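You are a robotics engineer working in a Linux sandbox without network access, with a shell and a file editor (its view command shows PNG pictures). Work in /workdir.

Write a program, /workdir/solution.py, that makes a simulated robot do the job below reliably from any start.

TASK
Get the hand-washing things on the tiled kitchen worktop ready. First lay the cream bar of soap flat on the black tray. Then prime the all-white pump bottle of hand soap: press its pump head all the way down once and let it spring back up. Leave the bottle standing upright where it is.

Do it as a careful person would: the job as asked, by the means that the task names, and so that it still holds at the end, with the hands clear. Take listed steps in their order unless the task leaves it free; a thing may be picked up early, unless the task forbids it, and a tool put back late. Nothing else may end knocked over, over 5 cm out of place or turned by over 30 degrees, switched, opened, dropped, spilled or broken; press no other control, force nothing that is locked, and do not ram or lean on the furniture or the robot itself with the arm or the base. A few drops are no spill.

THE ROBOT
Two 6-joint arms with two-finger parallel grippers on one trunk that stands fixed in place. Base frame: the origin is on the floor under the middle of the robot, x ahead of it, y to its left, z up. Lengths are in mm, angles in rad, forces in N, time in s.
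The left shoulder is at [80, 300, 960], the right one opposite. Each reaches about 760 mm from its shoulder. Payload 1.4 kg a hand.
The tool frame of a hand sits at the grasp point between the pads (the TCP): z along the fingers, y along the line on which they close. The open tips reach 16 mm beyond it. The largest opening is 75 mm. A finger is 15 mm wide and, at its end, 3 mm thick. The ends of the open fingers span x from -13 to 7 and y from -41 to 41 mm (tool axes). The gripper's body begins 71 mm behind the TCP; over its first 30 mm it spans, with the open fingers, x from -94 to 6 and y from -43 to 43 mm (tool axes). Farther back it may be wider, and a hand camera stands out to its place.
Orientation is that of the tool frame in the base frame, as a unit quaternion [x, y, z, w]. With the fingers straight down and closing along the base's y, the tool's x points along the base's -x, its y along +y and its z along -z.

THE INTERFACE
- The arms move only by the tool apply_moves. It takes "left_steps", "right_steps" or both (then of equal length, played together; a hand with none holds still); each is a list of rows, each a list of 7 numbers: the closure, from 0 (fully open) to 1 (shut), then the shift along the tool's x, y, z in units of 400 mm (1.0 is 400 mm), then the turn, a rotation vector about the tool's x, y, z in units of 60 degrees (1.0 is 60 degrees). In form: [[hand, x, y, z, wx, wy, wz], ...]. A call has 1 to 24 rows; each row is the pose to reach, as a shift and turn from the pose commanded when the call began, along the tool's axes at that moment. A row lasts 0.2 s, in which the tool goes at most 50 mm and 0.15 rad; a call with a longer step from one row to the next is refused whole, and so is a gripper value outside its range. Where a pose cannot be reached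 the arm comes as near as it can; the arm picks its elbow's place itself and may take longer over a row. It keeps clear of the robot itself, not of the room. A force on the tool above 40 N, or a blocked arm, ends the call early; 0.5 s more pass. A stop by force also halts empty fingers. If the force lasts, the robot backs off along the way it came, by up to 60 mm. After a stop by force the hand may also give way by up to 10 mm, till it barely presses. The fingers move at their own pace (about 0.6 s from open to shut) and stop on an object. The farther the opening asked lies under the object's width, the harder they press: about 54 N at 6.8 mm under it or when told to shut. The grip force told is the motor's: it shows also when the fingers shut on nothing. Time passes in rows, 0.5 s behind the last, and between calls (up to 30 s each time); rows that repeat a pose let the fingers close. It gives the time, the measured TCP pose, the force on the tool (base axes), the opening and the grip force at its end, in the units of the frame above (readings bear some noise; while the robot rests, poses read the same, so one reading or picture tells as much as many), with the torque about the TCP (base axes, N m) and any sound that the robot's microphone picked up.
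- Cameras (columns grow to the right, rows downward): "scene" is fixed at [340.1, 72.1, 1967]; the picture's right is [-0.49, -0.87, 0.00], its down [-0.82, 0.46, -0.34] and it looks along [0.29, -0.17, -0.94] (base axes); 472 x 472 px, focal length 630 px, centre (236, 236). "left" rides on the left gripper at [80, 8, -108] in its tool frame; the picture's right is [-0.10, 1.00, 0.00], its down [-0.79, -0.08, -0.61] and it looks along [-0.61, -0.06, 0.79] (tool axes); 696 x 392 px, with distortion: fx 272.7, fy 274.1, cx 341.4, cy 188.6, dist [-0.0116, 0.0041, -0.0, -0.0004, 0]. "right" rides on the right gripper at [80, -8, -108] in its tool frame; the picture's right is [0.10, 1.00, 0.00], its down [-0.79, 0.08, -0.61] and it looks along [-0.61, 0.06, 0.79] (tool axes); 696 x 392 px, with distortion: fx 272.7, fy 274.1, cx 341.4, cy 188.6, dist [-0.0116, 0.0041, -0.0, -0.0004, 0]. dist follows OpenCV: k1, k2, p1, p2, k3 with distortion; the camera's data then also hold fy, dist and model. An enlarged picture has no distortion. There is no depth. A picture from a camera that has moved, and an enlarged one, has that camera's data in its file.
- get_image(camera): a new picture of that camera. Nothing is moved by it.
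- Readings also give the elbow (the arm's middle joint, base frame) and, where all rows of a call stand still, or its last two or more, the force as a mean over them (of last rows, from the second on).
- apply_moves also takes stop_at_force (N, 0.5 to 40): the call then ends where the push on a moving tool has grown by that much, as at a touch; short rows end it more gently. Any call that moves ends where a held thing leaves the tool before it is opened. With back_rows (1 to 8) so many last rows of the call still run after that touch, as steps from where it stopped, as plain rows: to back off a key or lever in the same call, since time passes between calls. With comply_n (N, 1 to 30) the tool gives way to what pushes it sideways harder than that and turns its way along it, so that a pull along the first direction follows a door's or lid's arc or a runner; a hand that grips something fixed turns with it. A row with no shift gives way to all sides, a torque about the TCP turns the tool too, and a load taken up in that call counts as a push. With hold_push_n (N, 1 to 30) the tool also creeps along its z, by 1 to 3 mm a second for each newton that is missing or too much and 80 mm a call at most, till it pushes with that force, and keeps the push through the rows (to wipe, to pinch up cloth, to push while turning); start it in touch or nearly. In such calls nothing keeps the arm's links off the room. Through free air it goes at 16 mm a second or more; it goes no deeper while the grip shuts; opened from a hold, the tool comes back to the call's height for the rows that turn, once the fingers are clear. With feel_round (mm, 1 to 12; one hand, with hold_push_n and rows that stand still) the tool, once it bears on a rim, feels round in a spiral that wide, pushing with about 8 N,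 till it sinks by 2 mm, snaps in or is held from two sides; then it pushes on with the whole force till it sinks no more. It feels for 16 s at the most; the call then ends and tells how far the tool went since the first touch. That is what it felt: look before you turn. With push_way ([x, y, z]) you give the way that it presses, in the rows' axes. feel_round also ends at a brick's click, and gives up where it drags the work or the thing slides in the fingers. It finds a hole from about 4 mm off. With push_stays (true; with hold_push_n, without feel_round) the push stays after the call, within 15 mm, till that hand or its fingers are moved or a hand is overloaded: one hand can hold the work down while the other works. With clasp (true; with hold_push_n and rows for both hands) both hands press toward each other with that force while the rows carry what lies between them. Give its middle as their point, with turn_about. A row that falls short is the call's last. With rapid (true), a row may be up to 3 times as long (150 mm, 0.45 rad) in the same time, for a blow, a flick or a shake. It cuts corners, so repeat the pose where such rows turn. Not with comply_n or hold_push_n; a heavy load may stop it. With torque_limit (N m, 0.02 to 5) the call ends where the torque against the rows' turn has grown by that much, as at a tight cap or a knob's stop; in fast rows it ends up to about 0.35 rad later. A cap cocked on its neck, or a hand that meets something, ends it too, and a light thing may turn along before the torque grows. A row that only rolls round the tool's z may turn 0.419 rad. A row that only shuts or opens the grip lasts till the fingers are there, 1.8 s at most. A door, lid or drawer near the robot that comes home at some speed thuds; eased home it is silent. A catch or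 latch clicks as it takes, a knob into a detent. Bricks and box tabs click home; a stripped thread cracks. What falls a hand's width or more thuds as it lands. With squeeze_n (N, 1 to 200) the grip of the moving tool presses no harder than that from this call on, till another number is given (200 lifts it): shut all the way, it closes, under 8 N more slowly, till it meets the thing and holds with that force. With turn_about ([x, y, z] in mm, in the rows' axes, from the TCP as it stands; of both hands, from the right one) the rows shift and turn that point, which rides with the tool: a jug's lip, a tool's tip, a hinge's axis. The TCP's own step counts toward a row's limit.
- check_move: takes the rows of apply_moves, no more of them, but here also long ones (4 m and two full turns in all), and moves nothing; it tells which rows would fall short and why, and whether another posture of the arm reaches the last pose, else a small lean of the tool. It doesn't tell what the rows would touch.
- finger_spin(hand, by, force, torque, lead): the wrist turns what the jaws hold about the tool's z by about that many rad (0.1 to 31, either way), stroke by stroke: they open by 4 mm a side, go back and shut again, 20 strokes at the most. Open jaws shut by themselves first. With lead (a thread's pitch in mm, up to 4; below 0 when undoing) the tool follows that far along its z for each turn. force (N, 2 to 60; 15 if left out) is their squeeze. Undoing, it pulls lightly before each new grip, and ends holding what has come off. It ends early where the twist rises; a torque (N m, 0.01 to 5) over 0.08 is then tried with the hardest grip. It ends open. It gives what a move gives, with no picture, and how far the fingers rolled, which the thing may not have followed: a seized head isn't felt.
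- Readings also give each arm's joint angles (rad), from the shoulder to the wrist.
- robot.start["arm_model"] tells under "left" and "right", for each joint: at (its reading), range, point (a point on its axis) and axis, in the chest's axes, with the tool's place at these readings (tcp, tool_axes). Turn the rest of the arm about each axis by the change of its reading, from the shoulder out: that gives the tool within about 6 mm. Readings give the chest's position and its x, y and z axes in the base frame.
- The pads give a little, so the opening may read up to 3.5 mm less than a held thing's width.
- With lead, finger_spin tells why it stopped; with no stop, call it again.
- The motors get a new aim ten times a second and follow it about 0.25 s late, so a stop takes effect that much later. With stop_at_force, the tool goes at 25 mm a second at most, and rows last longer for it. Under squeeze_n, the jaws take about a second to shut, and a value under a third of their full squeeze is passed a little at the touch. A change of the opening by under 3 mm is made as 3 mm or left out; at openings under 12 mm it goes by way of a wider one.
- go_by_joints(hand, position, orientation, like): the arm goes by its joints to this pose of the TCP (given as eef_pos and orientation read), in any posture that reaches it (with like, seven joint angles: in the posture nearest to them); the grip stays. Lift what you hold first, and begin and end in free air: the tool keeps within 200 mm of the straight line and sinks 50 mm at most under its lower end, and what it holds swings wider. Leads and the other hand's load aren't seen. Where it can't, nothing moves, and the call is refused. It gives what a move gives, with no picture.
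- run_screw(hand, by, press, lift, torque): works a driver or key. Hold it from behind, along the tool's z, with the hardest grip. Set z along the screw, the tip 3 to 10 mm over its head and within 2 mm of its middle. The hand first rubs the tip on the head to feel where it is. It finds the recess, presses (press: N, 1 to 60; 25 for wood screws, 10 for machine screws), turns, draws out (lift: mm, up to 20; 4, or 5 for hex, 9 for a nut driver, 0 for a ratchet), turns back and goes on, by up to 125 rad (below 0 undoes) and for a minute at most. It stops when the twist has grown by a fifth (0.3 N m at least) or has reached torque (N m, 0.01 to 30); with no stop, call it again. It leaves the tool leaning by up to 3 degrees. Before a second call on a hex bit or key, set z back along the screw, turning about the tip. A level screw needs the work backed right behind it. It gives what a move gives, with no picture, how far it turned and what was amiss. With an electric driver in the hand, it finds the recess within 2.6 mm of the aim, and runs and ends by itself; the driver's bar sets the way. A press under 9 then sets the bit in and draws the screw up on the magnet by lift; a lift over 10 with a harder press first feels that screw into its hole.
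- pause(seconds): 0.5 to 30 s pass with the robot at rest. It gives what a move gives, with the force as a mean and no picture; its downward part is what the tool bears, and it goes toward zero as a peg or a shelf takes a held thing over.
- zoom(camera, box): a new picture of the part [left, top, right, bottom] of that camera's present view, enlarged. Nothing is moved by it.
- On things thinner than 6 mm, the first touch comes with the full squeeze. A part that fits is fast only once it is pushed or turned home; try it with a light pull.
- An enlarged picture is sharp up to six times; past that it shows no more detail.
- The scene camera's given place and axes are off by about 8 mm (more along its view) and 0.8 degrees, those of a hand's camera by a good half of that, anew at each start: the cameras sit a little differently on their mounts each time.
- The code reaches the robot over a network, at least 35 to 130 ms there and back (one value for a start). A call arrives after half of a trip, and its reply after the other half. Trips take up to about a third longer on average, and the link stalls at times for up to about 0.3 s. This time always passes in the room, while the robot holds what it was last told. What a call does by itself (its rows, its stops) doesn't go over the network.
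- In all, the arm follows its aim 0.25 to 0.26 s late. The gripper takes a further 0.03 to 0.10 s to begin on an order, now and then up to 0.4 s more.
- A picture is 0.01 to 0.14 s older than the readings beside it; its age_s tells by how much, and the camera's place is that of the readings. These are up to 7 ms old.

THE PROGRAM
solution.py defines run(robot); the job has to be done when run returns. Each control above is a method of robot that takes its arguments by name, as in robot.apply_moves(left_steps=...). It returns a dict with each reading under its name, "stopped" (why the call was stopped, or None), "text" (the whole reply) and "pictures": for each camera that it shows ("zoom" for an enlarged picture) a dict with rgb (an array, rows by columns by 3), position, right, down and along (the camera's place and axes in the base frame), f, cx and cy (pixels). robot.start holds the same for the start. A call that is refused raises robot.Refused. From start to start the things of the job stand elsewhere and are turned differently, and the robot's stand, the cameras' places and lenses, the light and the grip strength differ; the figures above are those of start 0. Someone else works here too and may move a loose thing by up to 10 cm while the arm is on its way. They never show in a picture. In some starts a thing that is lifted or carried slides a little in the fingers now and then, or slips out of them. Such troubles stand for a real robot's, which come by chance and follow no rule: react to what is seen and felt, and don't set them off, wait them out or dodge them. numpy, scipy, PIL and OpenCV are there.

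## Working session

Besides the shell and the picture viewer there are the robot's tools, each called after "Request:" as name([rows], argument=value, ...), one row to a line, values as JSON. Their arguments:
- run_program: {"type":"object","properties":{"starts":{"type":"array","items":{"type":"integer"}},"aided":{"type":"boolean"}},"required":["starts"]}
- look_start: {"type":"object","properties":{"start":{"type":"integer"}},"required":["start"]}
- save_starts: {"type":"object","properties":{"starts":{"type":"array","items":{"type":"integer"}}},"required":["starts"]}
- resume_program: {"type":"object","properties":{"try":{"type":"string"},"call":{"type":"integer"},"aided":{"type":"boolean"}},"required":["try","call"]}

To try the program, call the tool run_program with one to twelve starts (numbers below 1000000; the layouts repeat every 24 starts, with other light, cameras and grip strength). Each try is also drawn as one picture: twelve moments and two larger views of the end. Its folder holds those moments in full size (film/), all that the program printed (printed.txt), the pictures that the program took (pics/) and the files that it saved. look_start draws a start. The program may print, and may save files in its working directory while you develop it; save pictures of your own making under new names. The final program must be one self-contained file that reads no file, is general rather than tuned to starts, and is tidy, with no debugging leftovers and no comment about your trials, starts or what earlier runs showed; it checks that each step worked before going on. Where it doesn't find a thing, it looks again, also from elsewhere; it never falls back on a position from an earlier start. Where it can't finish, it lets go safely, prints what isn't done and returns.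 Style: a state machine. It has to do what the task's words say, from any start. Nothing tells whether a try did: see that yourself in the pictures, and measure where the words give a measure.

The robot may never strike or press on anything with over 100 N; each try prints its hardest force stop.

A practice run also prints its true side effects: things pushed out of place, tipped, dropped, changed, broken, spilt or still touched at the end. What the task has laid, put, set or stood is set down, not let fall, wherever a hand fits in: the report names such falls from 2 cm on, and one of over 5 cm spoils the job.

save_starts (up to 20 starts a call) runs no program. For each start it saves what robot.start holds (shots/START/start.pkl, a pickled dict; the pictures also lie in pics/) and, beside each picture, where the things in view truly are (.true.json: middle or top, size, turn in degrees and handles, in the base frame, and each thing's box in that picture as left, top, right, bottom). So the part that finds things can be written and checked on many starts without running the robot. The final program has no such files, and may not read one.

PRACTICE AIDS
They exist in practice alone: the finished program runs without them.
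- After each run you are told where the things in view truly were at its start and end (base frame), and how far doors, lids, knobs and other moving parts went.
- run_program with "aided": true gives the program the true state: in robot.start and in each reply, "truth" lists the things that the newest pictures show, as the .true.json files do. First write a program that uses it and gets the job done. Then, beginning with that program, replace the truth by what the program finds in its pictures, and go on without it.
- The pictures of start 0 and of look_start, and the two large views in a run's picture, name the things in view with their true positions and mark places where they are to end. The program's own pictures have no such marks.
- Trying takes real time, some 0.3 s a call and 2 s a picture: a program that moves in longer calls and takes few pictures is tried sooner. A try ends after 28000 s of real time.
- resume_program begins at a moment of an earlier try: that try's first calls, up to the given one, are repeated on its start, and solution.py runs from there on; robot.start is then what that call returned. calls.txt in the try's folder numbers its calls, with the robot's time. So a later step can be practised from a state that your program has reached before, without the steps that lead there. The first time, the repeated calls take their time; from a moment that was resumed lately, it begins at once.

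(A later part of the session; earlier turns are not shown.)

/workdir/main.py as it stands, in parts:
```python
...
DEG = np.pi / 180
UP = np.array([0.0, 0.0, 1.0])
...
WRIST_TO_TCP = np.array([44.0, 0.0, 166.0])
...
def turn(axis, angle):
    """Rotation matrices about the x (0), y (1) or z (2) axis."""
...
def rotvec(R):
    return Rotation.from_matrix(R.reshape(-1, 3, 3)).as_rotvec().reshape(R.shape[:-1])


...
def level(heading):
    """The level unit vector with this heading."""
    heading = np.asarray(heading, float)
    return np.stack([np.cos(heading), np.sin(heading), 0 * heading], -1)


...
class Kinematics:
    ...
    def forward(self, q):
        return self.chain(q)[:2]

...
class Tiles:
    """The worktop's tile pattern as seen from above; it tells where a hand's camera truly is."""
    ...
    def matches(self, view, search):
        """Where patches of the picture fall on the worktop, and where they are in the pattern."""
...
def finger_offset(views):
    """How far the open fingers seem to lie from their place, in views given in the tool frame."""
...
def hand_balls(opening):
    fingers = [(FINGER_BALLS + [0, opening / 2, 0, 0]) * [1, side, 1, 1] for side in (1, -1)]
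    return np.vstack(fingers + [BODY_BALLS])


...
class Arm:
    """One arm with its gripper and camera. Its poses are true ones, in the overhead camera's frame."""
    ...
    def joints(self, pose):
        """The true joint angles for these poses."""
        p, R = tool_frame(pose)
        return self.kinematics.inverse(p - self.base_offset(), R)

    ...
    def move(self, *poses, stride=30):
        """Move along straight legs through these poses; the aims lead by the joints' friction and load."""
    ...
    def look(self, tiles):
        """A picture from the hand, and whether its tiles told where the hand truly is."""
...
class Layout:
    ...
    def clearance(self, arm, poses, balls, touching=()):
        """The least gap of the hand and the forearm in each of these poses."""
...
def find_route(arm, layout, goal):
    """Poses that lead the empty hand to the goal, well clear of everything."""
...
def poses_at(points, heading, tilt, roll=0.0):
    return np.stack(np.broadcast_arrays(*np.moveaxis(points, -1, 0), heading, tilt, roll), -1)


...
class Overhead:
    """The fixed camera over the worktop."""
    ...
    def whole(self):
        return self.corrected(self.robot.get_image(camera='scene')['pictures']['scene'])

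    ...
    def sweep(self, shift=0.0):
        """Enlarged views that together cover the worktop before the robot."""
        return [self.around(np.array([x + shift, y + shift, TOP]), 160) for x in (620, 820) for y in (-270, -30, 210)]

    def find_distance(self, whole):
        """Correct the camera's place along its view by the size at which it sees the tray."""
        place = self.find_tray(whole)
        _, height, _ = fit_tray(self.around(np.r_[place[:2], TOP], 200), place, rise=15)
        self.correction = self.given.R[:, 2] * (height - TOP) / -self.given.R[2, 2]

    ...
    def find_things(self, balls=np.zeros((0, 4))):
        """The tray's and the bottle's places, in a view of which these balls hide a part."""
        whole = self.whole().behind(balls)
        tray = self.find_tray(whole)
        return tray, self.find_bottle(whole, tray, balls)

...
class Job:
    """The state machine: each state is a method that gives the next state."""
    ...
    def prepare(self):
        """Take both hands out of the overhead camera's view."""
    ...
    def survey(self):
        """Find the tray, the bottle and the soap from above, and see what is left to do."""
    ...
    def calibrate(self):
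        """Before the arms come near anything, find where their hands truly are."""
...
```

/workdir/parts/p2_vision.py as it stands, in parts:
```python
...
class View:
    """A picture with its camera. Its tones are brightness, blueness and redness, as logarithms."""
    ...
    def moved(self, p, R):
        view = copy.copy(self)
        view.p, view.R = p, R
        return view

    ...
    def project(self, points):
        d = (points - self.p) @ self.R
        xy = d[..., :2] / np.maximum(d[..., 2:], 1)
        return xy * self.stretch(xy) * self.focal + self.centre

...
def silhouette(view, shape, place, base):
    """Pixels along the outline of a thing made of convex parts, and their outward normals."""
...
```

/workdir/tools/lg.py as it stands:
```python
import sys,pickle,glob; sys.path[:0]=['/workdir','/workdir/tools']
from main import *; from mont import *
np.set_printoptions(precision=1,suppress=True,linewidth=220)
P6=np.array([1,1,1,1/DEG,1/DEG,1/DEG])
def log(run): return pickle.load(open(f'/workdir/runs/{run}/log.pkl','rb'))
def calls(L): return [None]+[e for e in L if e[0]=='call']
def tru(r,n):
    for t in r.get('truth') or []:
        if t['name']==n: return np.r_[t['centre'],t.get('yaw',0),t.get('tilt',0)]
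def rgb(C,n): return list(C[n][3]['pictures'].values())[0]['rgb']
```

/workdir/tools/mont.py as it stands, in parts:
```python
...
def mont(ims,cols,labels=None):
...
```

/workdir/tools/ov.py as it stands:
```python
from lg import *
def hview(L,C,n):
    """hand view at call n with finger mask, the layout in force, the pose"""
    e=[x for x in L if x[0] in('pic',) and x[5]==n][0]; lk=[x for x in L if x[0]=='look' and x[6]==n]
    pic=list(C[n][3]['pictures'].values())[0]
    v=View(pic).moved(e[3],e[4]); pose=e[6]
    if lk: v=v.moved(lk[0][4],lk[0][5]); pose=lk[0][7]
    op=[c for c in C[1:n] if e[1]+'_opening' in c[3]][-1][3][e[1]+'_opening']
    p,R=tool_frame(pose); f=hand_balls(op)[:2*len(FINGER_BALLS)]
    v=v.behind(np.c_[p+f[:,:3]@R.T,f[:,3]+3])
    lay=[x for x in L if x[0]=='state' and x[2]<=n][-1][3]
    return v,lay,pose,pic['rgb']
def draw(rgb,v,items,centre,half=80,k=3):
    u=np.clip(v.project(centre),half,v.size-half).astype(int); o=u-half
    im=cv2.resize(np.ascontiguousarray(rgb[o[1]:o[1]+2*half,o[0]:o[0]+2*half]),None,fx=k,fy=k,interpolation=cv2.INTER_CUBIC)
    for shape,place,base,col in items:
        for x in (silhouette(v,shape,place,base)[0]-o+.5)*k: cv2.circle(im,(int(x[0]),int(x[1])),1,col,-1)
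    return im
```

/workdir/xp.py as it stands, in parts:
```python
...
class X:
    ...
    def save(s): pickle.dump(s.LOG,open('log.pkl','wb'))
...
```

View /workdir/view/a.png

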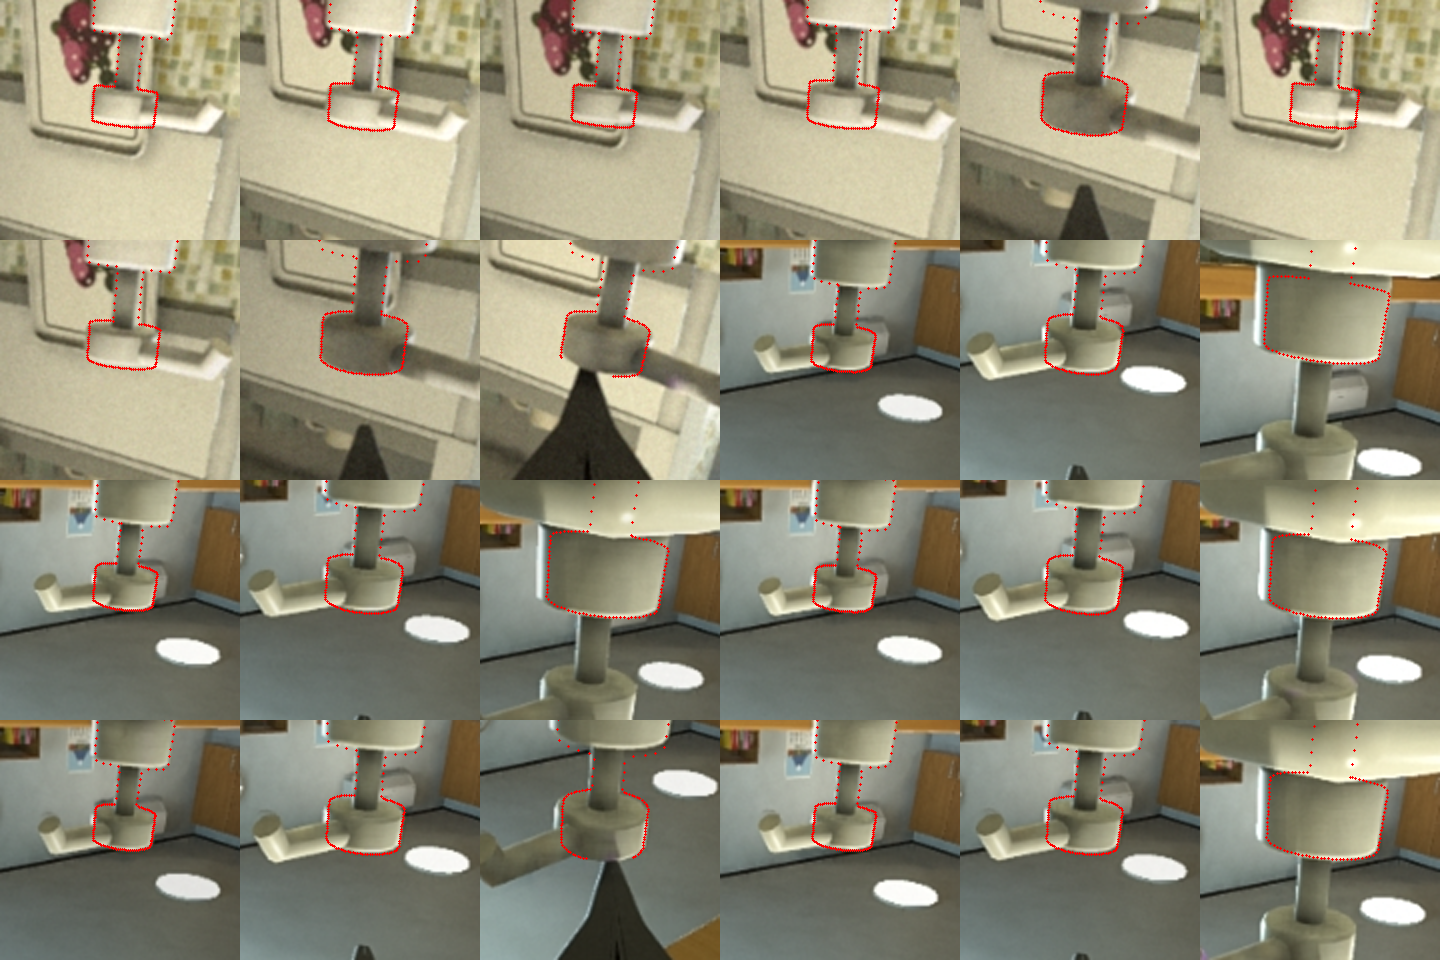

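```bash
cd /workdir && cp solution.py tools/sol_dev.py && cat > solution.py <<'E'
import sys
sys.path.insert(0,'/workdir')
import dev,pickle
from main import *
def exp(robot):
    J=Job(robot); J.prepare(); J.survey(); J.calibrate()
    a=J.arm=J.arms[1]; K=a.kinematics; rng=np.random.default_rng(1)
    for b,z,tilt,sw in ((30,960,45,0),(25,1020,52,0),(33,990,40,-25),(22,970,50,25)):
        for bend in ((80,55,38,25,14) if sw==0 else (60,35,16))[::1 if z in(960,990) else -1]:
            r=np.arange(420,800,.5)[:,None]; P=poses_at(K.base*[1,1,0]+r*level(b*DEG)+z*UP,(b+sw)*DEG,tilt*DEG)
            p=P[np.abs(a.joints(P)[:,2]-K.STRAIGHT-bend*DEG).argmin()]
            if J.layout.clearance(a,p,hand_balls(75))<25: continue
            a.move(*find_route(a,J.layout,p)); a.look(J.tiles)
def run(robot):
    dev.run(robot,exp)
E
```

```text
(no output)
```

Request:
run_program(starts=[0,2], aided=true)

```text
start 0: the program ran to its end; ended at 67 s after 64 calls; force stops 0; side effects: none; picture: runs/019_start0/film.png
truly, at the start (base frame, mm): bar of soap middle [654.0, 75.0, 892.0], turned -56.0 degrees; tea tray top [729.0, -204.0, 885.0], turned 86.0 degrees; hand soap pump middle [732.0, -162.0, 1050.0], slid to -0.0 (shut 0.0, open 13.0); left burner knob middle [507.0, -430.0, 780.0], turned to -0.0 degrees (shut 0.0, open 150.0); rear burner knob middle [507.0, -430.0, 700.0], turned to 0.0 degrees (shut 0.0, open 150.0); lacquer tray middle [729.0, -204.0, 889.0], turned 86.0 degrees; hand soap bottle middle [732.0, -154.0, 957.0], turned -3.0 degrees; chopstick drawer middle [702.0, -61.0, 767.0], slid to 0.0 (shut 0.0, open 400.0); right sink cupboard door middle [523.0, 448.0, 505.0], turned to 0.0 degrees (shut 0.0, open 100.0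); fish grill drawer middle [602.0, -655.0, 704.0], slid to 0.0 (shut 0.0, open 320.0)
truly, at the end (base frame, mm): bar of soap middle [654.0, 75.0, 892.0], turned -56.0 degrees; tea tray top [729.0, -204.0, 885.0], turned 86.0 degrees; hand soap pump middle [732.0, -162.0, 1050.0], slid to -0.0 (shut 0.0, open 13.0); hand soap bottle middle [732.0, -154.0, 957.0], turned -3.0 degrees; lacquer tray middle [729.0, -204.0, 889.0], turned 86.0 degrees; chopstick drawer middle [702.0, -61.0, 767.0], slid to 0.0 (shut 0.0, open 400.0); left burner knob middle [507.0, -430.0, 780.0], turned to -0.0 degrees (shut 0.0, open 150.0); rear burner knob middle [507.0, -430.0, 700.0], turned to 0.0 degrees (shut 0.0, open 150.0)
truly, parts that move: hand soap pump slides from 0 (shut) to 13 (open) mm: -0 at the start, -0 to -0 on the way, -0 at the end; left burner knob turns from 0 (shut) to 150 (open) degrees: -0 at the start, -0 to -0 on the way, -0 at the end; rear burner knob turns from 0 (shut) to 150 (open) degrees: 0 at the start, 0 to 0 on the way, 0 at the end; chopstick drawer slides from 0 (shut) to 400 (open) mm: 0 at the start, 0 to 0 on the way, 0 at the end; right sink cupboard door turns from 0 (shut) to 100 (open) degrees: 0 at the start, 0 to 0 on the way, 0 at the end; fish grill drawer slides from 0 (shut) to 320 (open) mm: 0 at the start, 0 to 0 on the way, 0 at the end

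start 2: the program ran to its end; ended at 78 s after 70 calls; force stops 0; side effects: none; picture: runs/019_start2/film.png
truly, at the start (base frame, mm): bar of soap middle [627.0, 86.0, 892.0], turned -134.0 degrees; tea tray top [636.0, -260.0, 886.0], turned -77.0 degrees; hand soap pump middle [646.0, -301.0, 1051.0], slid to -0.0 (shut 0.0, open 13.0); left burner knob middle [507.0, -430.0, 780.0], turned to -0.0 degrees (shut 0.0, open 150.0); lacquer tray middle [636.0, -260.0, 890.0], turned -77.0 degrees; rear burner knob middle [507.0, -430.0, 700.0], turned to 0.0 degrees (shut 0.0, open 150.0); hand soap bottle middle [647.0, -309.0, 957.0], turned -167.0 degrees; chopstick drawer middle [702.0, -61.0, 767.0], slid to 0.0 (shut 0.0, open 400.0); right sink cupboard door middle [523.0, 448.0, 505.0], turned to 0.0 degrees (shut 0.0, open 100.0); fish grill drawer middle [602.0, -655.0, 704.0], slid to 0.0 (shut 0.0, open 320.0)
truly, at the end (base frame, mm): bar of soap middle [627.0, 86.0, 892.0], turned -134.0 degrees; tea tray top [636.0, -260.0, 886.0], turned -77.0 degrees; hand soap pump middle [646.0, -301.0, 1051.0], slid to -0.0 (shut 0.0, open 13.0); lacquer tray middle [636.0, -260.0, 890.0], turned -77.0 degrees; hand soap bottle middle [647.0, -309.0, 957.0], turned -167.0 degrees; chopstick drawer middle [702.0, -61.0, 767.0], slid to 0.0 (shut 0.0, open 400.0)
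truly, parts that move: hand soap pump slides from 0 (shut) to 13 (open) mm: -0 at the start, -0 to -0 on the way, -0 at the end; left burner knob turns from 0 (shut) to 150 (open) degrees: -0 at the start, -0 to -0 on the way, -0 at the end; rear burner knob turns from 0 (shut) to 150 (open) degrees: 0 at the start, 0 to 0 on the way, 0 at the end; chopstick drawer slides from 0 (shut) to 400 (open) mm: 0 at the start, 0 to 0 on the way, 0 at the end; right sink cupboard door turns from 0 (shut) to 100 (open) degrees: 0 at the start, 0 to 0 on the way, 0 at the end; fish grill drawer slides from 0 (shut) to 320 (open) mm: 0 at the start, 0 to 0 on the way, 0 at the end
```

```bash
cd /workdir && cat > tools/off.py <<'E'
from lg import *
class Rb: pass
def armdata(run,h):
    L=log(run); r=Rb(); r.start=L[0][1]; C=calls(L); a=Arm(r,h)
    v=[View(c[3]['pictures'][h]) for c in C[1:] if h in c[3].get('pictures',{})][0].moved(a.first_view.p,a.first_view.R)
    o,m=finger_offset([a.first_view,v]); a.camera_place=a.first_view.p-o
    lay=[e for e in L if e[0]=='state'][0][3]
    T={t['name']:t for c in C[1:12] for t in c[3].get('truth') or []}
    A=np.array([lay.soap[:2],lay.tray[:2]]); B=np.array([T['bar of soap']['centre'][:2],T['lacquer tray']['centre'][:2]])
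    ang=np.arctan2(*(B[1]-B[0])[::-1])-np.arctan2(*(A[1]-A[0])[::-1]); Rz=turn(2,ang)
    out=[]
    for e in L:
        if e[0]=='look' and e[3] and e[1]==h:
            R=e[5]@a.first_view.R.T; p=e[4]-R@a.camera_place
            out.append((e[2],p,R,Rz@(p-np.r_[A[0],0])+np.r_[B[0],0],Rz@R))
    return a,out,o
if __name__=='__main__':
  for run in sys.argv[1:]:
    a,out,o=armdata(run,'right'); K=a.kinematics; print(run,'finger',o)
    for q,_,_,p,R in out:
        p0,R0=K.forward(q); Y=turn(2,q[0]); w=lambda p,R:p-R@WRIST_TO_TCP
        print('q',q/DEG,'dTCP(r,t,z)',(p-p0)@Y,'dwrist',(w(p,R)-w(p0,R0))@Y,'rot(r,t,z)',rotvec(R@R0.T)@Y/DEG)
E
python tools/off.py 019_start0 019_start2
```

```text
019_start0 finger [0.7 4.8 1.6]
q [30.1 43.8 50.6 50.8  0.5  0.3] dTCP(r,t,z) [-0.4 11.  11.1] dwrist [-15.5   7.8   4.8] rot(r,t,z) [ 1.7 -5.4 -1.3]
q [ 3.4 33.6 68.2 48.9 -0.1 -2.9] dTCP(r,t,z) [ 1.  5. 10.] dwrist [-14.7   0.9   5.1] rot(r,t,z) [ 1.9 -5.5 -1.3]
q [26.7 18.9 93.8 28.4 -1.1 -4. ] dTCP(r,t,z) [ 0.7  8.9 14.8] dwrist [-13.5   5.    7.5] rot(r,t,z) [ 2.1 -5.3 -1.3]
q [27.2 35.6 69.1 36.6 -1.  -3.8] dTCP(r,t,z) [-0.5  9.8 13.8] dwrist [-14.6   6.5   6.8] rot(r,t,z) [ 1.8 -5.2 -1.2]
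q [27.4 46.4 50.1 43.9 -0.9 -3.7] dTCP(r,t,z) [-3.2 10.5 12.6] dwrist [-17.1   7.2   5.4] rot(r,t,z) [ 1.8 -5.2 -1.1]
q [27.5 54.  36.9 49.7 -1.  -3.7] dTCP(r,t,z) [-3.4  9.8 16.4] dwrist [-19.4   6.8   8. ] rot(r,t,z) [ 1.8 -6.  -1.2]
q [27.6 60.7 28.1 55.3 -0.9 -3.7] dTCP(r,t,z) [ 2.8  9.8 34. ] dwrist [-22.5   6.6  21.8] rot(r,t,z) [ 1.8 -9.4 -1.3]
q [22.8 51.5 32.7 51.  -0.9 -3.3] dTCP(r,t,z) [-11.1  11.2   9.7] dwrist [-24.6   6.9   1. ] rot(r,t,z) [ 2.1 -5.3 -0.6]
q [22.8 43.7 44.1 43.7 -1.  -3.2] dTCP(r,t,z) [-16.6  11.   -9.2] dwrist [-22.    7.1 -13.1] rot(r,t,z) [ 2.1 -2.2 -0.7]
q [22.4 37.2 55.1 39.  -1.1 -3.4] dTCP(r,t,z) [-4.2 11.3 14.4] dwrist [-17.6   7.1   4.4] rot(r,t,z) [ 2.2 -5.5 -0.6]
q [22.4 27.8 71.7 33.7 -1.1 -3.5] dTCP(r,t,z) [-3.6 11.1 16.6] dwrist [-16.3   7.7   7.7] rot(r,t,z) [ 2.  -5.2 -0.9]
q [22.1  9.4 95.5 28.  -1.3 -3.6] dTCP(r,t,z) [-0.5  9.  15.8] dwrist [-13.4   4.2   6.7] rot(r,t,z) [ 2.4 -5.2 -0.6]
q [34.8 25.3 75.2 50.1 17.4 19.2] dTCP(r,t,z) [ 3.2 12.  10. ] dwrist [-13.5   7.9   5.5] rot(r,t,z) [ 1.9 -6.3 -1.3]
q [34.4 41.2 48.4 59.2 17.5 18.9] dTCP(r,t,z) [ 2.7 14.4 10. ] dwrist [-13.3   9.9   5.2] rot(r,t,z) [ 2.  -6.  -1.2]
q [34.3 53.4 31.2 68.9 17.8 18.7] dTCP(r,t,z) [ 8.9 14.4 28.2] dwrist [-18.4  10.5  20.7] rot(r,t,z) [  1.8 -10.1  -1.4]
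q [ 14.5  46.9  49.5  43.9 -23.  -23.7] dTCP(r,t,z) [-7.2  8.3 13.3] dwrist [-19.    6.1   6.3] rot(r,t,z) [ 1.4 -4.3 -1. ]
q [ 13.5  30.8  78.5  33.8 -23.8 -24.8] dTCP(r,t,z) [-3.8  6.7 13.8] dwrist [-16.3   4.8   7.3] rot(r,t,z) [ 1.3 -4.5 -1.2]
019_start2 finger [-0.6 -1.6  3.9]
q [25.  44.3 49.7 51.6  0.3  0.1] dTCP(r,t,z) [1.2 5.  7.1] dwrist [-7.7  4.   3.6] rot(r,t,z) [-1.  -3.2  3.5]
q [-17.7  47.2  44.6  56.3   2.4   4.9] dTCP(r,t,z) [ 3.9 -0.2 -4.6] dwrist [-10.8  -6.1  -9.8] rot(r,t,z) [ 0.5 -5.2  4.3]
q [30.8 18.1 94.  27.4  2.2  3.6] dTCP(r,t,z) [4.6 5.5 9.5] dwrist [-3.1  3.7  5.6] rot(r,t,z) [-1.1 -2.8  3.5]
q [31.  35.5 69.7 34.2  1.8  4.1] dTCP(r,t,z) [2.  6.4 8.7] dwrist [-6.8  5.9  4.2] rot(r,t,z) [-1.6 -3.3  3.4]
q [30.8 45.5 52.4 41.4  1.8  3.8] dTCP(r,t,z) [1.4 7.8 8.1] dwrist [-7.6  6.8  3.4] rot(r,t,z) [-1.5 -3.4  3.6]
q [30.6 52.4 39.6 46.8  1.8  3.9] dTCP(r,t,z) [-0.4  7.4  7.7] dwrist [-8.9  6.4  3.2] rot(r,t,z) [-1.5 -3.2  3.6]
q [30.7 59.2 27.  53.2  1.8  3.9] dTCP(r,t,z) [ 2.4  6.2 19.2] dwrist [-11.6   5.2  11.7] rot(r,t,z) [-1.5 -5.3  3.5]
q [25.9 54.6 25.  52.6  2.1  4.2] dTCP(r,t,z) [-6.6  7.2  5.4] dwrist [-14.6   6.   -0.1] rot(r,t,z) [-1.9 -3.2  3.5]
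q [25.8 43.9 42.1 42.6  2.1  4.2] dTCP(r,t,z) [-16.3   7.4 -29.1] dwrist [-11.9   5.8 -25.9] rot(r,t,z) [-2.   1.9  3.6]
q [26.3  7.9 96.4 25.7  2.2  4. ] dTCP(r,t,z) [ 1.8 11.5 13.6] dwrist [-4.7 14.   8.7] rot(r,t,z) [-2.7 -2.6  2.2]
q [38.  24.4 76.5 47.8 19.6 27.1] dTCP(r,t,z) [6.9 6.1 7.1] dwrist [1.6 1.5 6.3] rot(r,t,z) [ 0.4 -1.1  3.6]
q [38.  40.3 50.9 56.6 20.2 27.3] dTCP(r,t,z) [ 3.9 10.4  4.4] dwrist [-3.6  8.2  2.2] rot(r,t,z) [-0.5 -1.9  3.5]
q [37.5 50.9 32.3 65.7 20.  26.8] dTCP(r,t,z) [2.  9.6 2.8] dwrist [-5.9  7.3  0.6] rot(r,t,z) [-0.4 -2.   3.6]
q [ 18.1  57.3  31.3  51.4 -20.2 -16.1] dTCP(r,t,z) [ 1.1  5.5 20.6] dwrist [-13.6   4.5  12.4] rot(r,t,z) [-1.4 -6.9  3.3]
q [ 17.7  45.1  53.5  39.4 -20.8 -16.4] dTCP(r,t,z) [-9.2  4.8 -5.1] dwrist [-13.3   3.7  -7.7] rot(r,t,z) [-1.4 -2.7  3.4]
q [ 17.1  29.3  76.2  29.3 -21.3 -16.9] dTCP(r,t,z) [-0.9  6.  11.6] dwrist [-10.    5.3   5.6] rot(r,t,z) [-1.8 -4.9  3.3]
```

```bash
cd /workdir && cat > /tmp/a.py <<'E'
import sys; sys.path.insert(0,'/workdir/tools')
from off import *
for run in ('019_start0','019_start2'):
  L=log(run); C=calls(L); r=Rb(); r.start=L[0][1]; a=Arm(r,'right'); K=a.kinematics; n=0
  for e in L:
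    if e[0]=='call': n+=1
    if e[0]=='send': s=e
    if e[0]=='pic' and e[1]=='right' and n>34:
        pic=C[n][3]['pictures']['right']; p,R=K.forward(e[2]); m=C[n-1][3]
        print(n,'q',e[2][1:4]/DEG,'q-aim',(e[2]-s[4][-1])[1:4]/DEG,'rows',len(s[4]),'cam moved since',np.array(pic['position'])-(p+R@a.first_view.p),'age',pic.get('age_s'),'dt',round(m['clock']-[c for c in C[1:n-1] if 'clock' in c[3]][-1][3]['clock'],1))
print(C[n][3].keys(),pic.keys())
E
python /tmp/a.py
```

```text
36 q [18.9 93.8 28.4] q-aim [-0.5  0.3  0.6] rows 12 cam moved since [ 0.3  1.  -0. ] age 0.042 dt 3.0
38 q [35.6 69.1 36.6] q-aim [-0.9  0.5  0.1] rows 5 cam moved since [ 0.5  0.6 -0.2] age 0.042 dt 2.1
40 q [46.4 50.1 43.9] q-aim [-0.1 -1.5  0.7] rows 4 cam moved since [ 0.3  0.9 -0.6] age 0.052 dt 1.9
42 q [54.  36.9 49.7] q-aim [ 0.5 -2.   0.9] rows 4 cam moved since [ 0.7  0.1 -0.2] age 0.029 dt 1.9
44 q [60.7 28.1 55.3] q-aim [0.9 0.2 0.9] rows 4 cam moved since [ 2.   0.8 -0.8] age 0.046 dt 1.8
46 q [51.5 32.7 51. ] q-aim [-1.4  4.2 -1.9] rows 6 cam moved since [ 0.6  0.6 -0.4] age 0.023 dt 2.4
48 q [43.7 44.1 43.7] q-aim [-1.5  3.6 -1.7] rows 4 cam moved since [ 0.  -0.1  0.8] age 0.04 dt 1.8
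50 q [37.2 55.1 39. ] q-aim [0.5 1.2 0.1] rows 4 cam moved since [ 0.6  0.2 -0.1] age 0.037 dt 1.8
52 q [27.8 71.7 33.7] q-aim [ 0.7  0.4 -0.7] rows 4 cam moved since [ 0.8  0.3 -0.3] age 0.053 dt 2.1
54 q [ 9.4 95.5 28. ] q-aim [ 0.6 -0.4  0.1] rows 5 cam moved since [ 0.6  0.2 -0.5] age 0.03 dt 2.0
56 q [25.3 75.2 50.1] q-aim [-0.6  0.2 -0.1] rows 7 cam moved since [-0.1  0.2 -0.1] age 0.033 dt 2.3
58 q [41.2 48.4 59.2] q-aim [-0.7 -0.7  0.1] rows 5 cam moved since [ 0.4  0.2 -0. ] age 0.046 dt 2.1
60 q [53.4 31.2 68.9] q-aim [ 0.5 -0.   0.9] rows 4 cam moved since [ 0.6 -0.1 -0. ] age 0.05 dt 2.0
62 q [46.9 49.5 43.9] q-aim [-0.9  0.7 -0.3] rows 11 cam moved since [ 0.3  1.1 -0.1] age 0.054 dt 3.3
64 q [30.8 78.5 33.8] q-aim [ 0.7  1.7 -0.2] rows 5 cam moved since [1.  0.4 0.6] age 0.048 dt 2.0
36 q [47.2 44.6 56.3] q-aim [-0.7 -0.5  0.2] rows 6 cam moved since [-0.5  0.4 -1.3] age 0.105 dt 2.1
40 q [18.1 94.  27.4] q-aim [-0.7  0.6  0.4] rows 13 cam moved since [-0.6  0.1 -0.2] age 0.11 dt 3.3
42 q [35.5 69.7 34.2] q-aim [-0.5  0.4 -0. ] rows 5 cam moved since [-0.8  0.1  0.1] age 0.106 dt 2.2
44 q [45.5 52.4 41.4] q-aim [-0.6  0.2  0.2] rows 4 cam moved since [-0.4  0.5  0.2] age 0.095 dt 2.0
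46 q [52.4 39.6 46.8] q-aim [-0.7  0.3 -0.4] rows 4 cam moved since [-1.1  0.7  0.1] age 0.094 dt 2.0
48 q [59.2 27.  53.2] q-aim [ 0.4 -1.6  1.1] rows 4 cam moved since [-0.6 -0.  -0.5] age 0.116 dt 2.1
50 q [54.6 25.  52.6] q-aim [ 2.1 -3.1  2. ] rows 6 cam moved since [-0.6  0.3 -0.3] age 0.094 dt 2.4
52 q [43.9 42.1 42.6] q-aim [-1.1  1.1 -1. ] rows 4 cam moved since [-1.1  0.8  0.7] age 0.093 dt 1.9
54 q [36.8 53.7 36.3] q-aim [0.7 0.2 0.1] rows 4 cam moved since [-0.6  0.3 -0.3] age 0.093 dt 2.1
56 q [26.9 70.6 31.1] q-aim [ 1.  -0.8  0.4] rows 4 cam moved since [-0.3  0.1  0.4] age 0.117 dt 2.4
58 q [ 7.9 96.4 25.7] q-aim [ 0.4 -0.2  0.1] rows 6 cam moved since [-0.4  0.  -0. ] age 0.101 dt 3.3
60 q [24.4 76.5 47.8] q-aim [-0.7  0.5 -0.2] rows 7 cam moved since [-0.6  0.5  0. ] age 0.116 dt 2.5
62 q [40.3 50.9 56.6] q-aim [-0.7  0.5  0.1] rows 5 cam moved since [-0.1  0.3 -0. ] age 0.121 dt 2.2
64 q [50.9 32.3 65.7] q-aim [-1.4  0.8 -0.4] rows 4 cam moved since [-0.1  0.3 -0.3] age 0.116 dt 2.2
66 q [57.3 31.3 51.4] q-aim [-0.7 -0.   0.1] rows 11 cam moved since [-0.8  0.4 -0.4] age 0.094 dt 3.3
68 q [45.1 53.5 39.4] q-aim [ 0.7  1.6 -0.5] rows 5 cam moved since [-1.5 -0.6 -0.4] age 0.095 dt 2.3
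70 q [29.3 76.2 29.3] q-aim [ 0.7 -0.5  0.3] rows 5 cam moved since [-0.9 -0.1  0.4] age 0.101 dt 2.1
dict_keys(['stopped', 'text', 'taken', 'truth', 'pictures']) dict_keys(['position', 'right', 'down', 'along', 'f', 'cx', 'cy', 'fy', 'dist', 'model', 'age_s', 'rgb'])
```

```bash
cd /workdir && cat > /tmp/a.py <<'E'
import sys; sys.path.insert(0,'/workdir/tools')
from ov import *
L=log('019_start0'); C=calls(L)
oh=Overhead.__new__(Overhead)
Z=[c[3]['pictures']['zoom'] for c in C[1:20] if c[1]=='zoom']
class R0:
    start=L[0][1]
    def __init__(s): s.i=iter([c for c in C[1:] if c[1]=='zoom' or c[2].get('camera')=='scene'])
    def get_image(s,**k): return next(s.i)[3]
    zoom=get_image
r=R0(); oh=Overhead(r); oh.find_distance(oh.whole()); oh.find_things(); tiles=Tiles(oh.sweep())
ims=[]
for n in (42,44,46,48,50,60):
    v,lay,pose,im=hview(L,C,n); im=im.copy()
    a,b=tiles.matches(v,6); d=np.linalg.norm(a-b,axis=1)
    print(n,len(a),(d<1.5).sum(),'range',np.percentile(np.linalg.norm(a[:,:2]-v.p[:2],axis=1),[0,50,100]),'cam z',v.p[2])
    for u,k in zip(v.project(a),d): cv2.circle(im,(int(u[0]),int(u[1])),2,(255,0,0) if k<1.5 else (0,0,255),-1)
    for sh,pl,z in((SOAP_SHAPE,lay.soap,TOP),(TRAY_SHAPE,lay.tray,TOP),(BOTTLE_SHAPE,lay.bottle,885)):
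        for u in silhouette(v,sh,pl,z)[0]: cv2.circle(im,(int(u[0]),int(u[1])),1,(0,255,0),-1)
    ims.append(im[:230])
save('/workdir/view/a.png',mont(ims,2,[42,44,46,48,50,60]))
E
python /tmp/a.py
```

```text
42 151 124 range [151.9 241.8 311.7] cam z 995.1130110433213
44 151 129 range [144.7 237.2 311.3] cam z 989.3873978844231
46 76 67 range [217.4 269.7 310.5] cam z 1026.51204043562
48 69 63 range [219.9 270.8 308.4] cam z 1026.905673337043
50 20 19 range [276.4 295.7 308.9] cam z 1043.129392753447
60 169 161 range [163.  245.  310.5] cam z 1033.3539134499715
```

View /workdir/view/a.png

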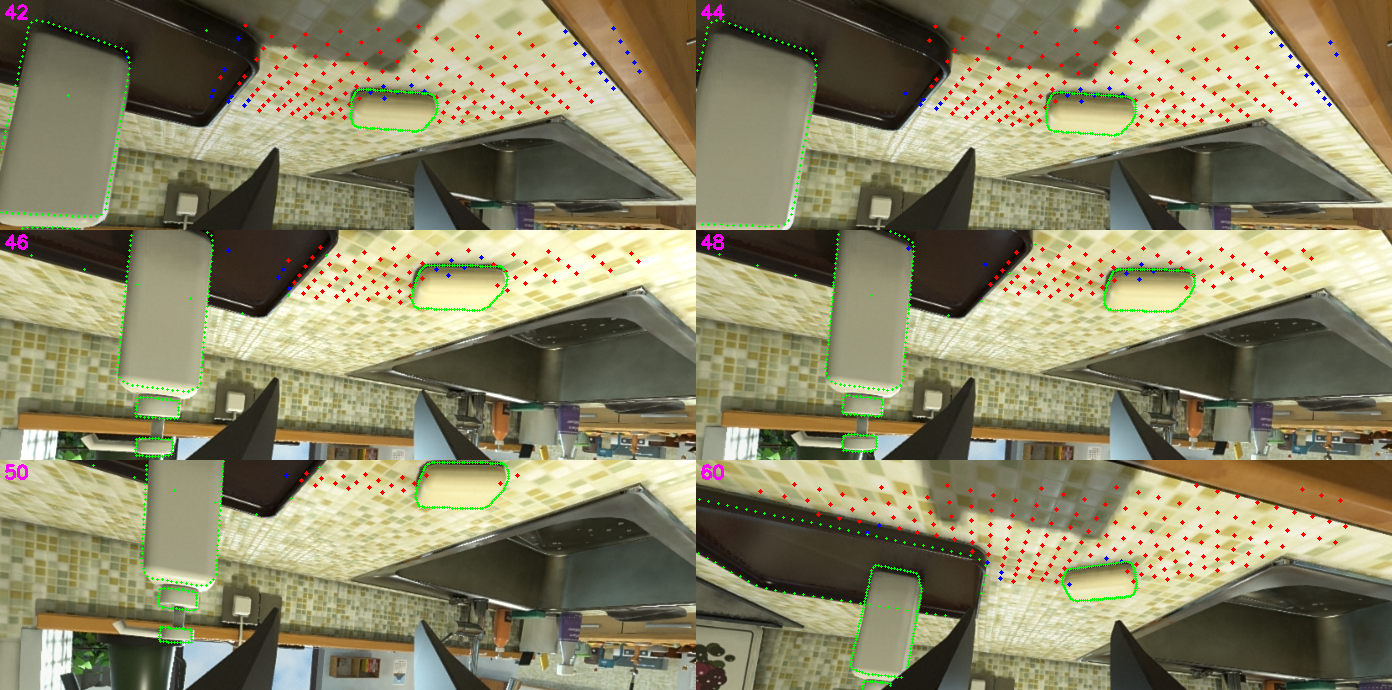

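```bash
cd /workdir; ls; ls parts tools; wc -l parts/*; cat build.sh; cat tools/sol_dev.py; cat dev.py
```

```text
__pycache__
build.sh
dev.py
kin.py
main.py
parts
pics
reg.py
runs
shots
solution.py
start0
tools
view
xp.py
parts:
p1_base.py
p2_vision.py
p3_tiles.py
p4_arm.py
p5_plan.py
p6_job.py

tools:
cal.py
data.py
ed.py
ffit.py
fitjoint.py
fric.py
ftest.py
lay.py
layouts.pkl
lg.py
mont.py
off.py
ov.py
plantest.py
puttest.py
regtest.py
sol_dev.py
vtest.py
  205 parts/p1_base.py
  298 parts/p2_vision.py
  130 parts/p3_tiles.py
  215 parts/p4_arm.py
  363 parts/p5_plan.py
  375 parts/p6_job.py
 1586 total
cd /workdir && cat parts/p*.py > main.py
import sys
sys.path.insert(0,'/workdir')
import dev
def run(robot):
    dev.run(robot)
"""Development wrapper: runs main.py, logs every call and state to files."""
import sys,pickle,time,traceback
import numpy as np
import main
np.set_printoptions(precision=1,suppress=True,linewidth=220)
LOG=[]; P6=np.array([1,1,1,1/main.DEG,1/main.DEG,1/main.DEG]); D=np.array([1,1,1/main.DEG])
def say(*a):
    with open('trace.txt','a') as f: print(*a,file=f)
class Spy:
    def __init__(s,r): s._r=r; s.start=r.start; s.Refused=r.Refused; s.n=0; s.truth={t['name']:t for t in r.start.get('truth') or []}; s.last=r.start
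    def __getattr__(s,k):
        f=getattr(s._r,k)
        def g(**kw):
            r=f(**kw); s.n+=1; s.last=r
            for t in r.get('truth') or []: s.truth[t['name']]=t
            LOG.append(('call',k,kw,r))
            if r.get('stopped'): say('   STOP',s.n,r['stopped'][:110])
            snd=[f'{x}:{r[x]}' for x in r if 'sound' in x or 'hear' in x or 'short' in x]
            if snd: say('   ',s.n,snd)
            return r
        return g
def wrap(cls,name,after):
    f=getattr(cls,name)
    def g(s,*a,**k):
        r=f(s,*a,**k); after(s,r,*a,**k); return r
    g.__name__=name; setattr(cls,name,g)
def tr(spy,n):
    t=spy.truth.get(n); return None if t is None else np.r_[t['centre'],t.get('yaw',0),t.get('tilt',0)]
def install(spy):
    A=main.Arm; J=main.Job
    f0=A.send
    def send(s,aims,**o):
        q0,a0=s.q.copy(),s.aim.copy(); r=f0(s,aims,**o); LOG.append(('send',s.hand,q0,a0,aims,s.q.copy(),r)); return r
    A.send=send
    f1=A.look
    def look(s,tiles):
        p0=s.pose(); t=time.time(); v,ok=f1(s,tiles); LOG.append(('look',s.hand,s.q.copy(),ok,v.p,v.R,spy.n,s.pose()))
        say('   look',spy.n,s.hand,ok,'pose',s.pose()*P6,'moved',(s.pose()-p0)*P6,'%.1fs'%(time.time()-t)); return v,ok
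    A.look=look
    f2=A.picture
    def picture(s):
        v=f2(s); LOG.append(('pic',s.hand,s.q.copy(),v.p,v.R,spy.n,s.pose())); return v
    A.picture=picture
    f3=A.settle
    def settle(s,pose,*a,**k):
        e0=(s.pose()-pose)[:3]; n=spy.n; r=f3(s,pose,*a,**k); say('   settle',spy.n,e0,'->',(s.pose()-pose)*P6,spy.n-n); return r
    A.settle=settle
    wrap(A,'grip',lambda s,r,c,**k: say('   grip',spy.n,s.hand,round(c,2),s.opening))
    for name in STATES:
        def mk(name):
            f=getattr(J,name)
            def g(s):
                t=time.time(); say('>',name,spy.n,s.arm.hand if s.arm else '',(s.hold if name=='pick' else ''),*([np.reshape(s.goal,(-1,6))*P6] if name in('pick','push','put') else [s.goal[0]*P6] if name=='press' else []))
                if s.layout: LOG.append(('state',name,spy.n,main.copy.deepcopy(s.layout),s.goal))
                try: r=f(s)
                except (main.Trouble,spy.Refused) as e: say('  TROUBLE',e); raise
                if name=='survey':
                    L=s.layout; say('   soap',L.soap*D,'tray',L.tray*D,'bottle',L.bottle*D,'| true',tr(spy,'bar of soap'),tr(spy,'lacquer tray'),tr(spy,'hand soap bottle'),'%.0fs'%(time.time()-t))
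                return r
            g.__name__=name; setattr(J,name,g)
        if hasattr(J,name): mk(name)
STATES=['prepare','survey','choose','push','drag','pick','carry','put','press','aim','calibrate','recover','search','give_up']
def run(robot,fn=None):
    spy=Spy(robot); install(spy); LOG.append(('start',robot.start))
    main.say=say
    def note(*a):
        say('   ',spy.n,*[(x*P6 if len(x)==6 else x*D if a[0]!='pump' else x) if isinstance(x,np.ndarray) else round(float(x),2) if isinstance(x,(float,np.floating)) else x for x in a])
    main.note=note
    try: (fn or main.run)(spy)
    except Exception: say(traceback.format_exc()); print(traceback.format_exc()[-400:])
    finally: pickle.dump(LOG,open('log.pkl','wb'))
```

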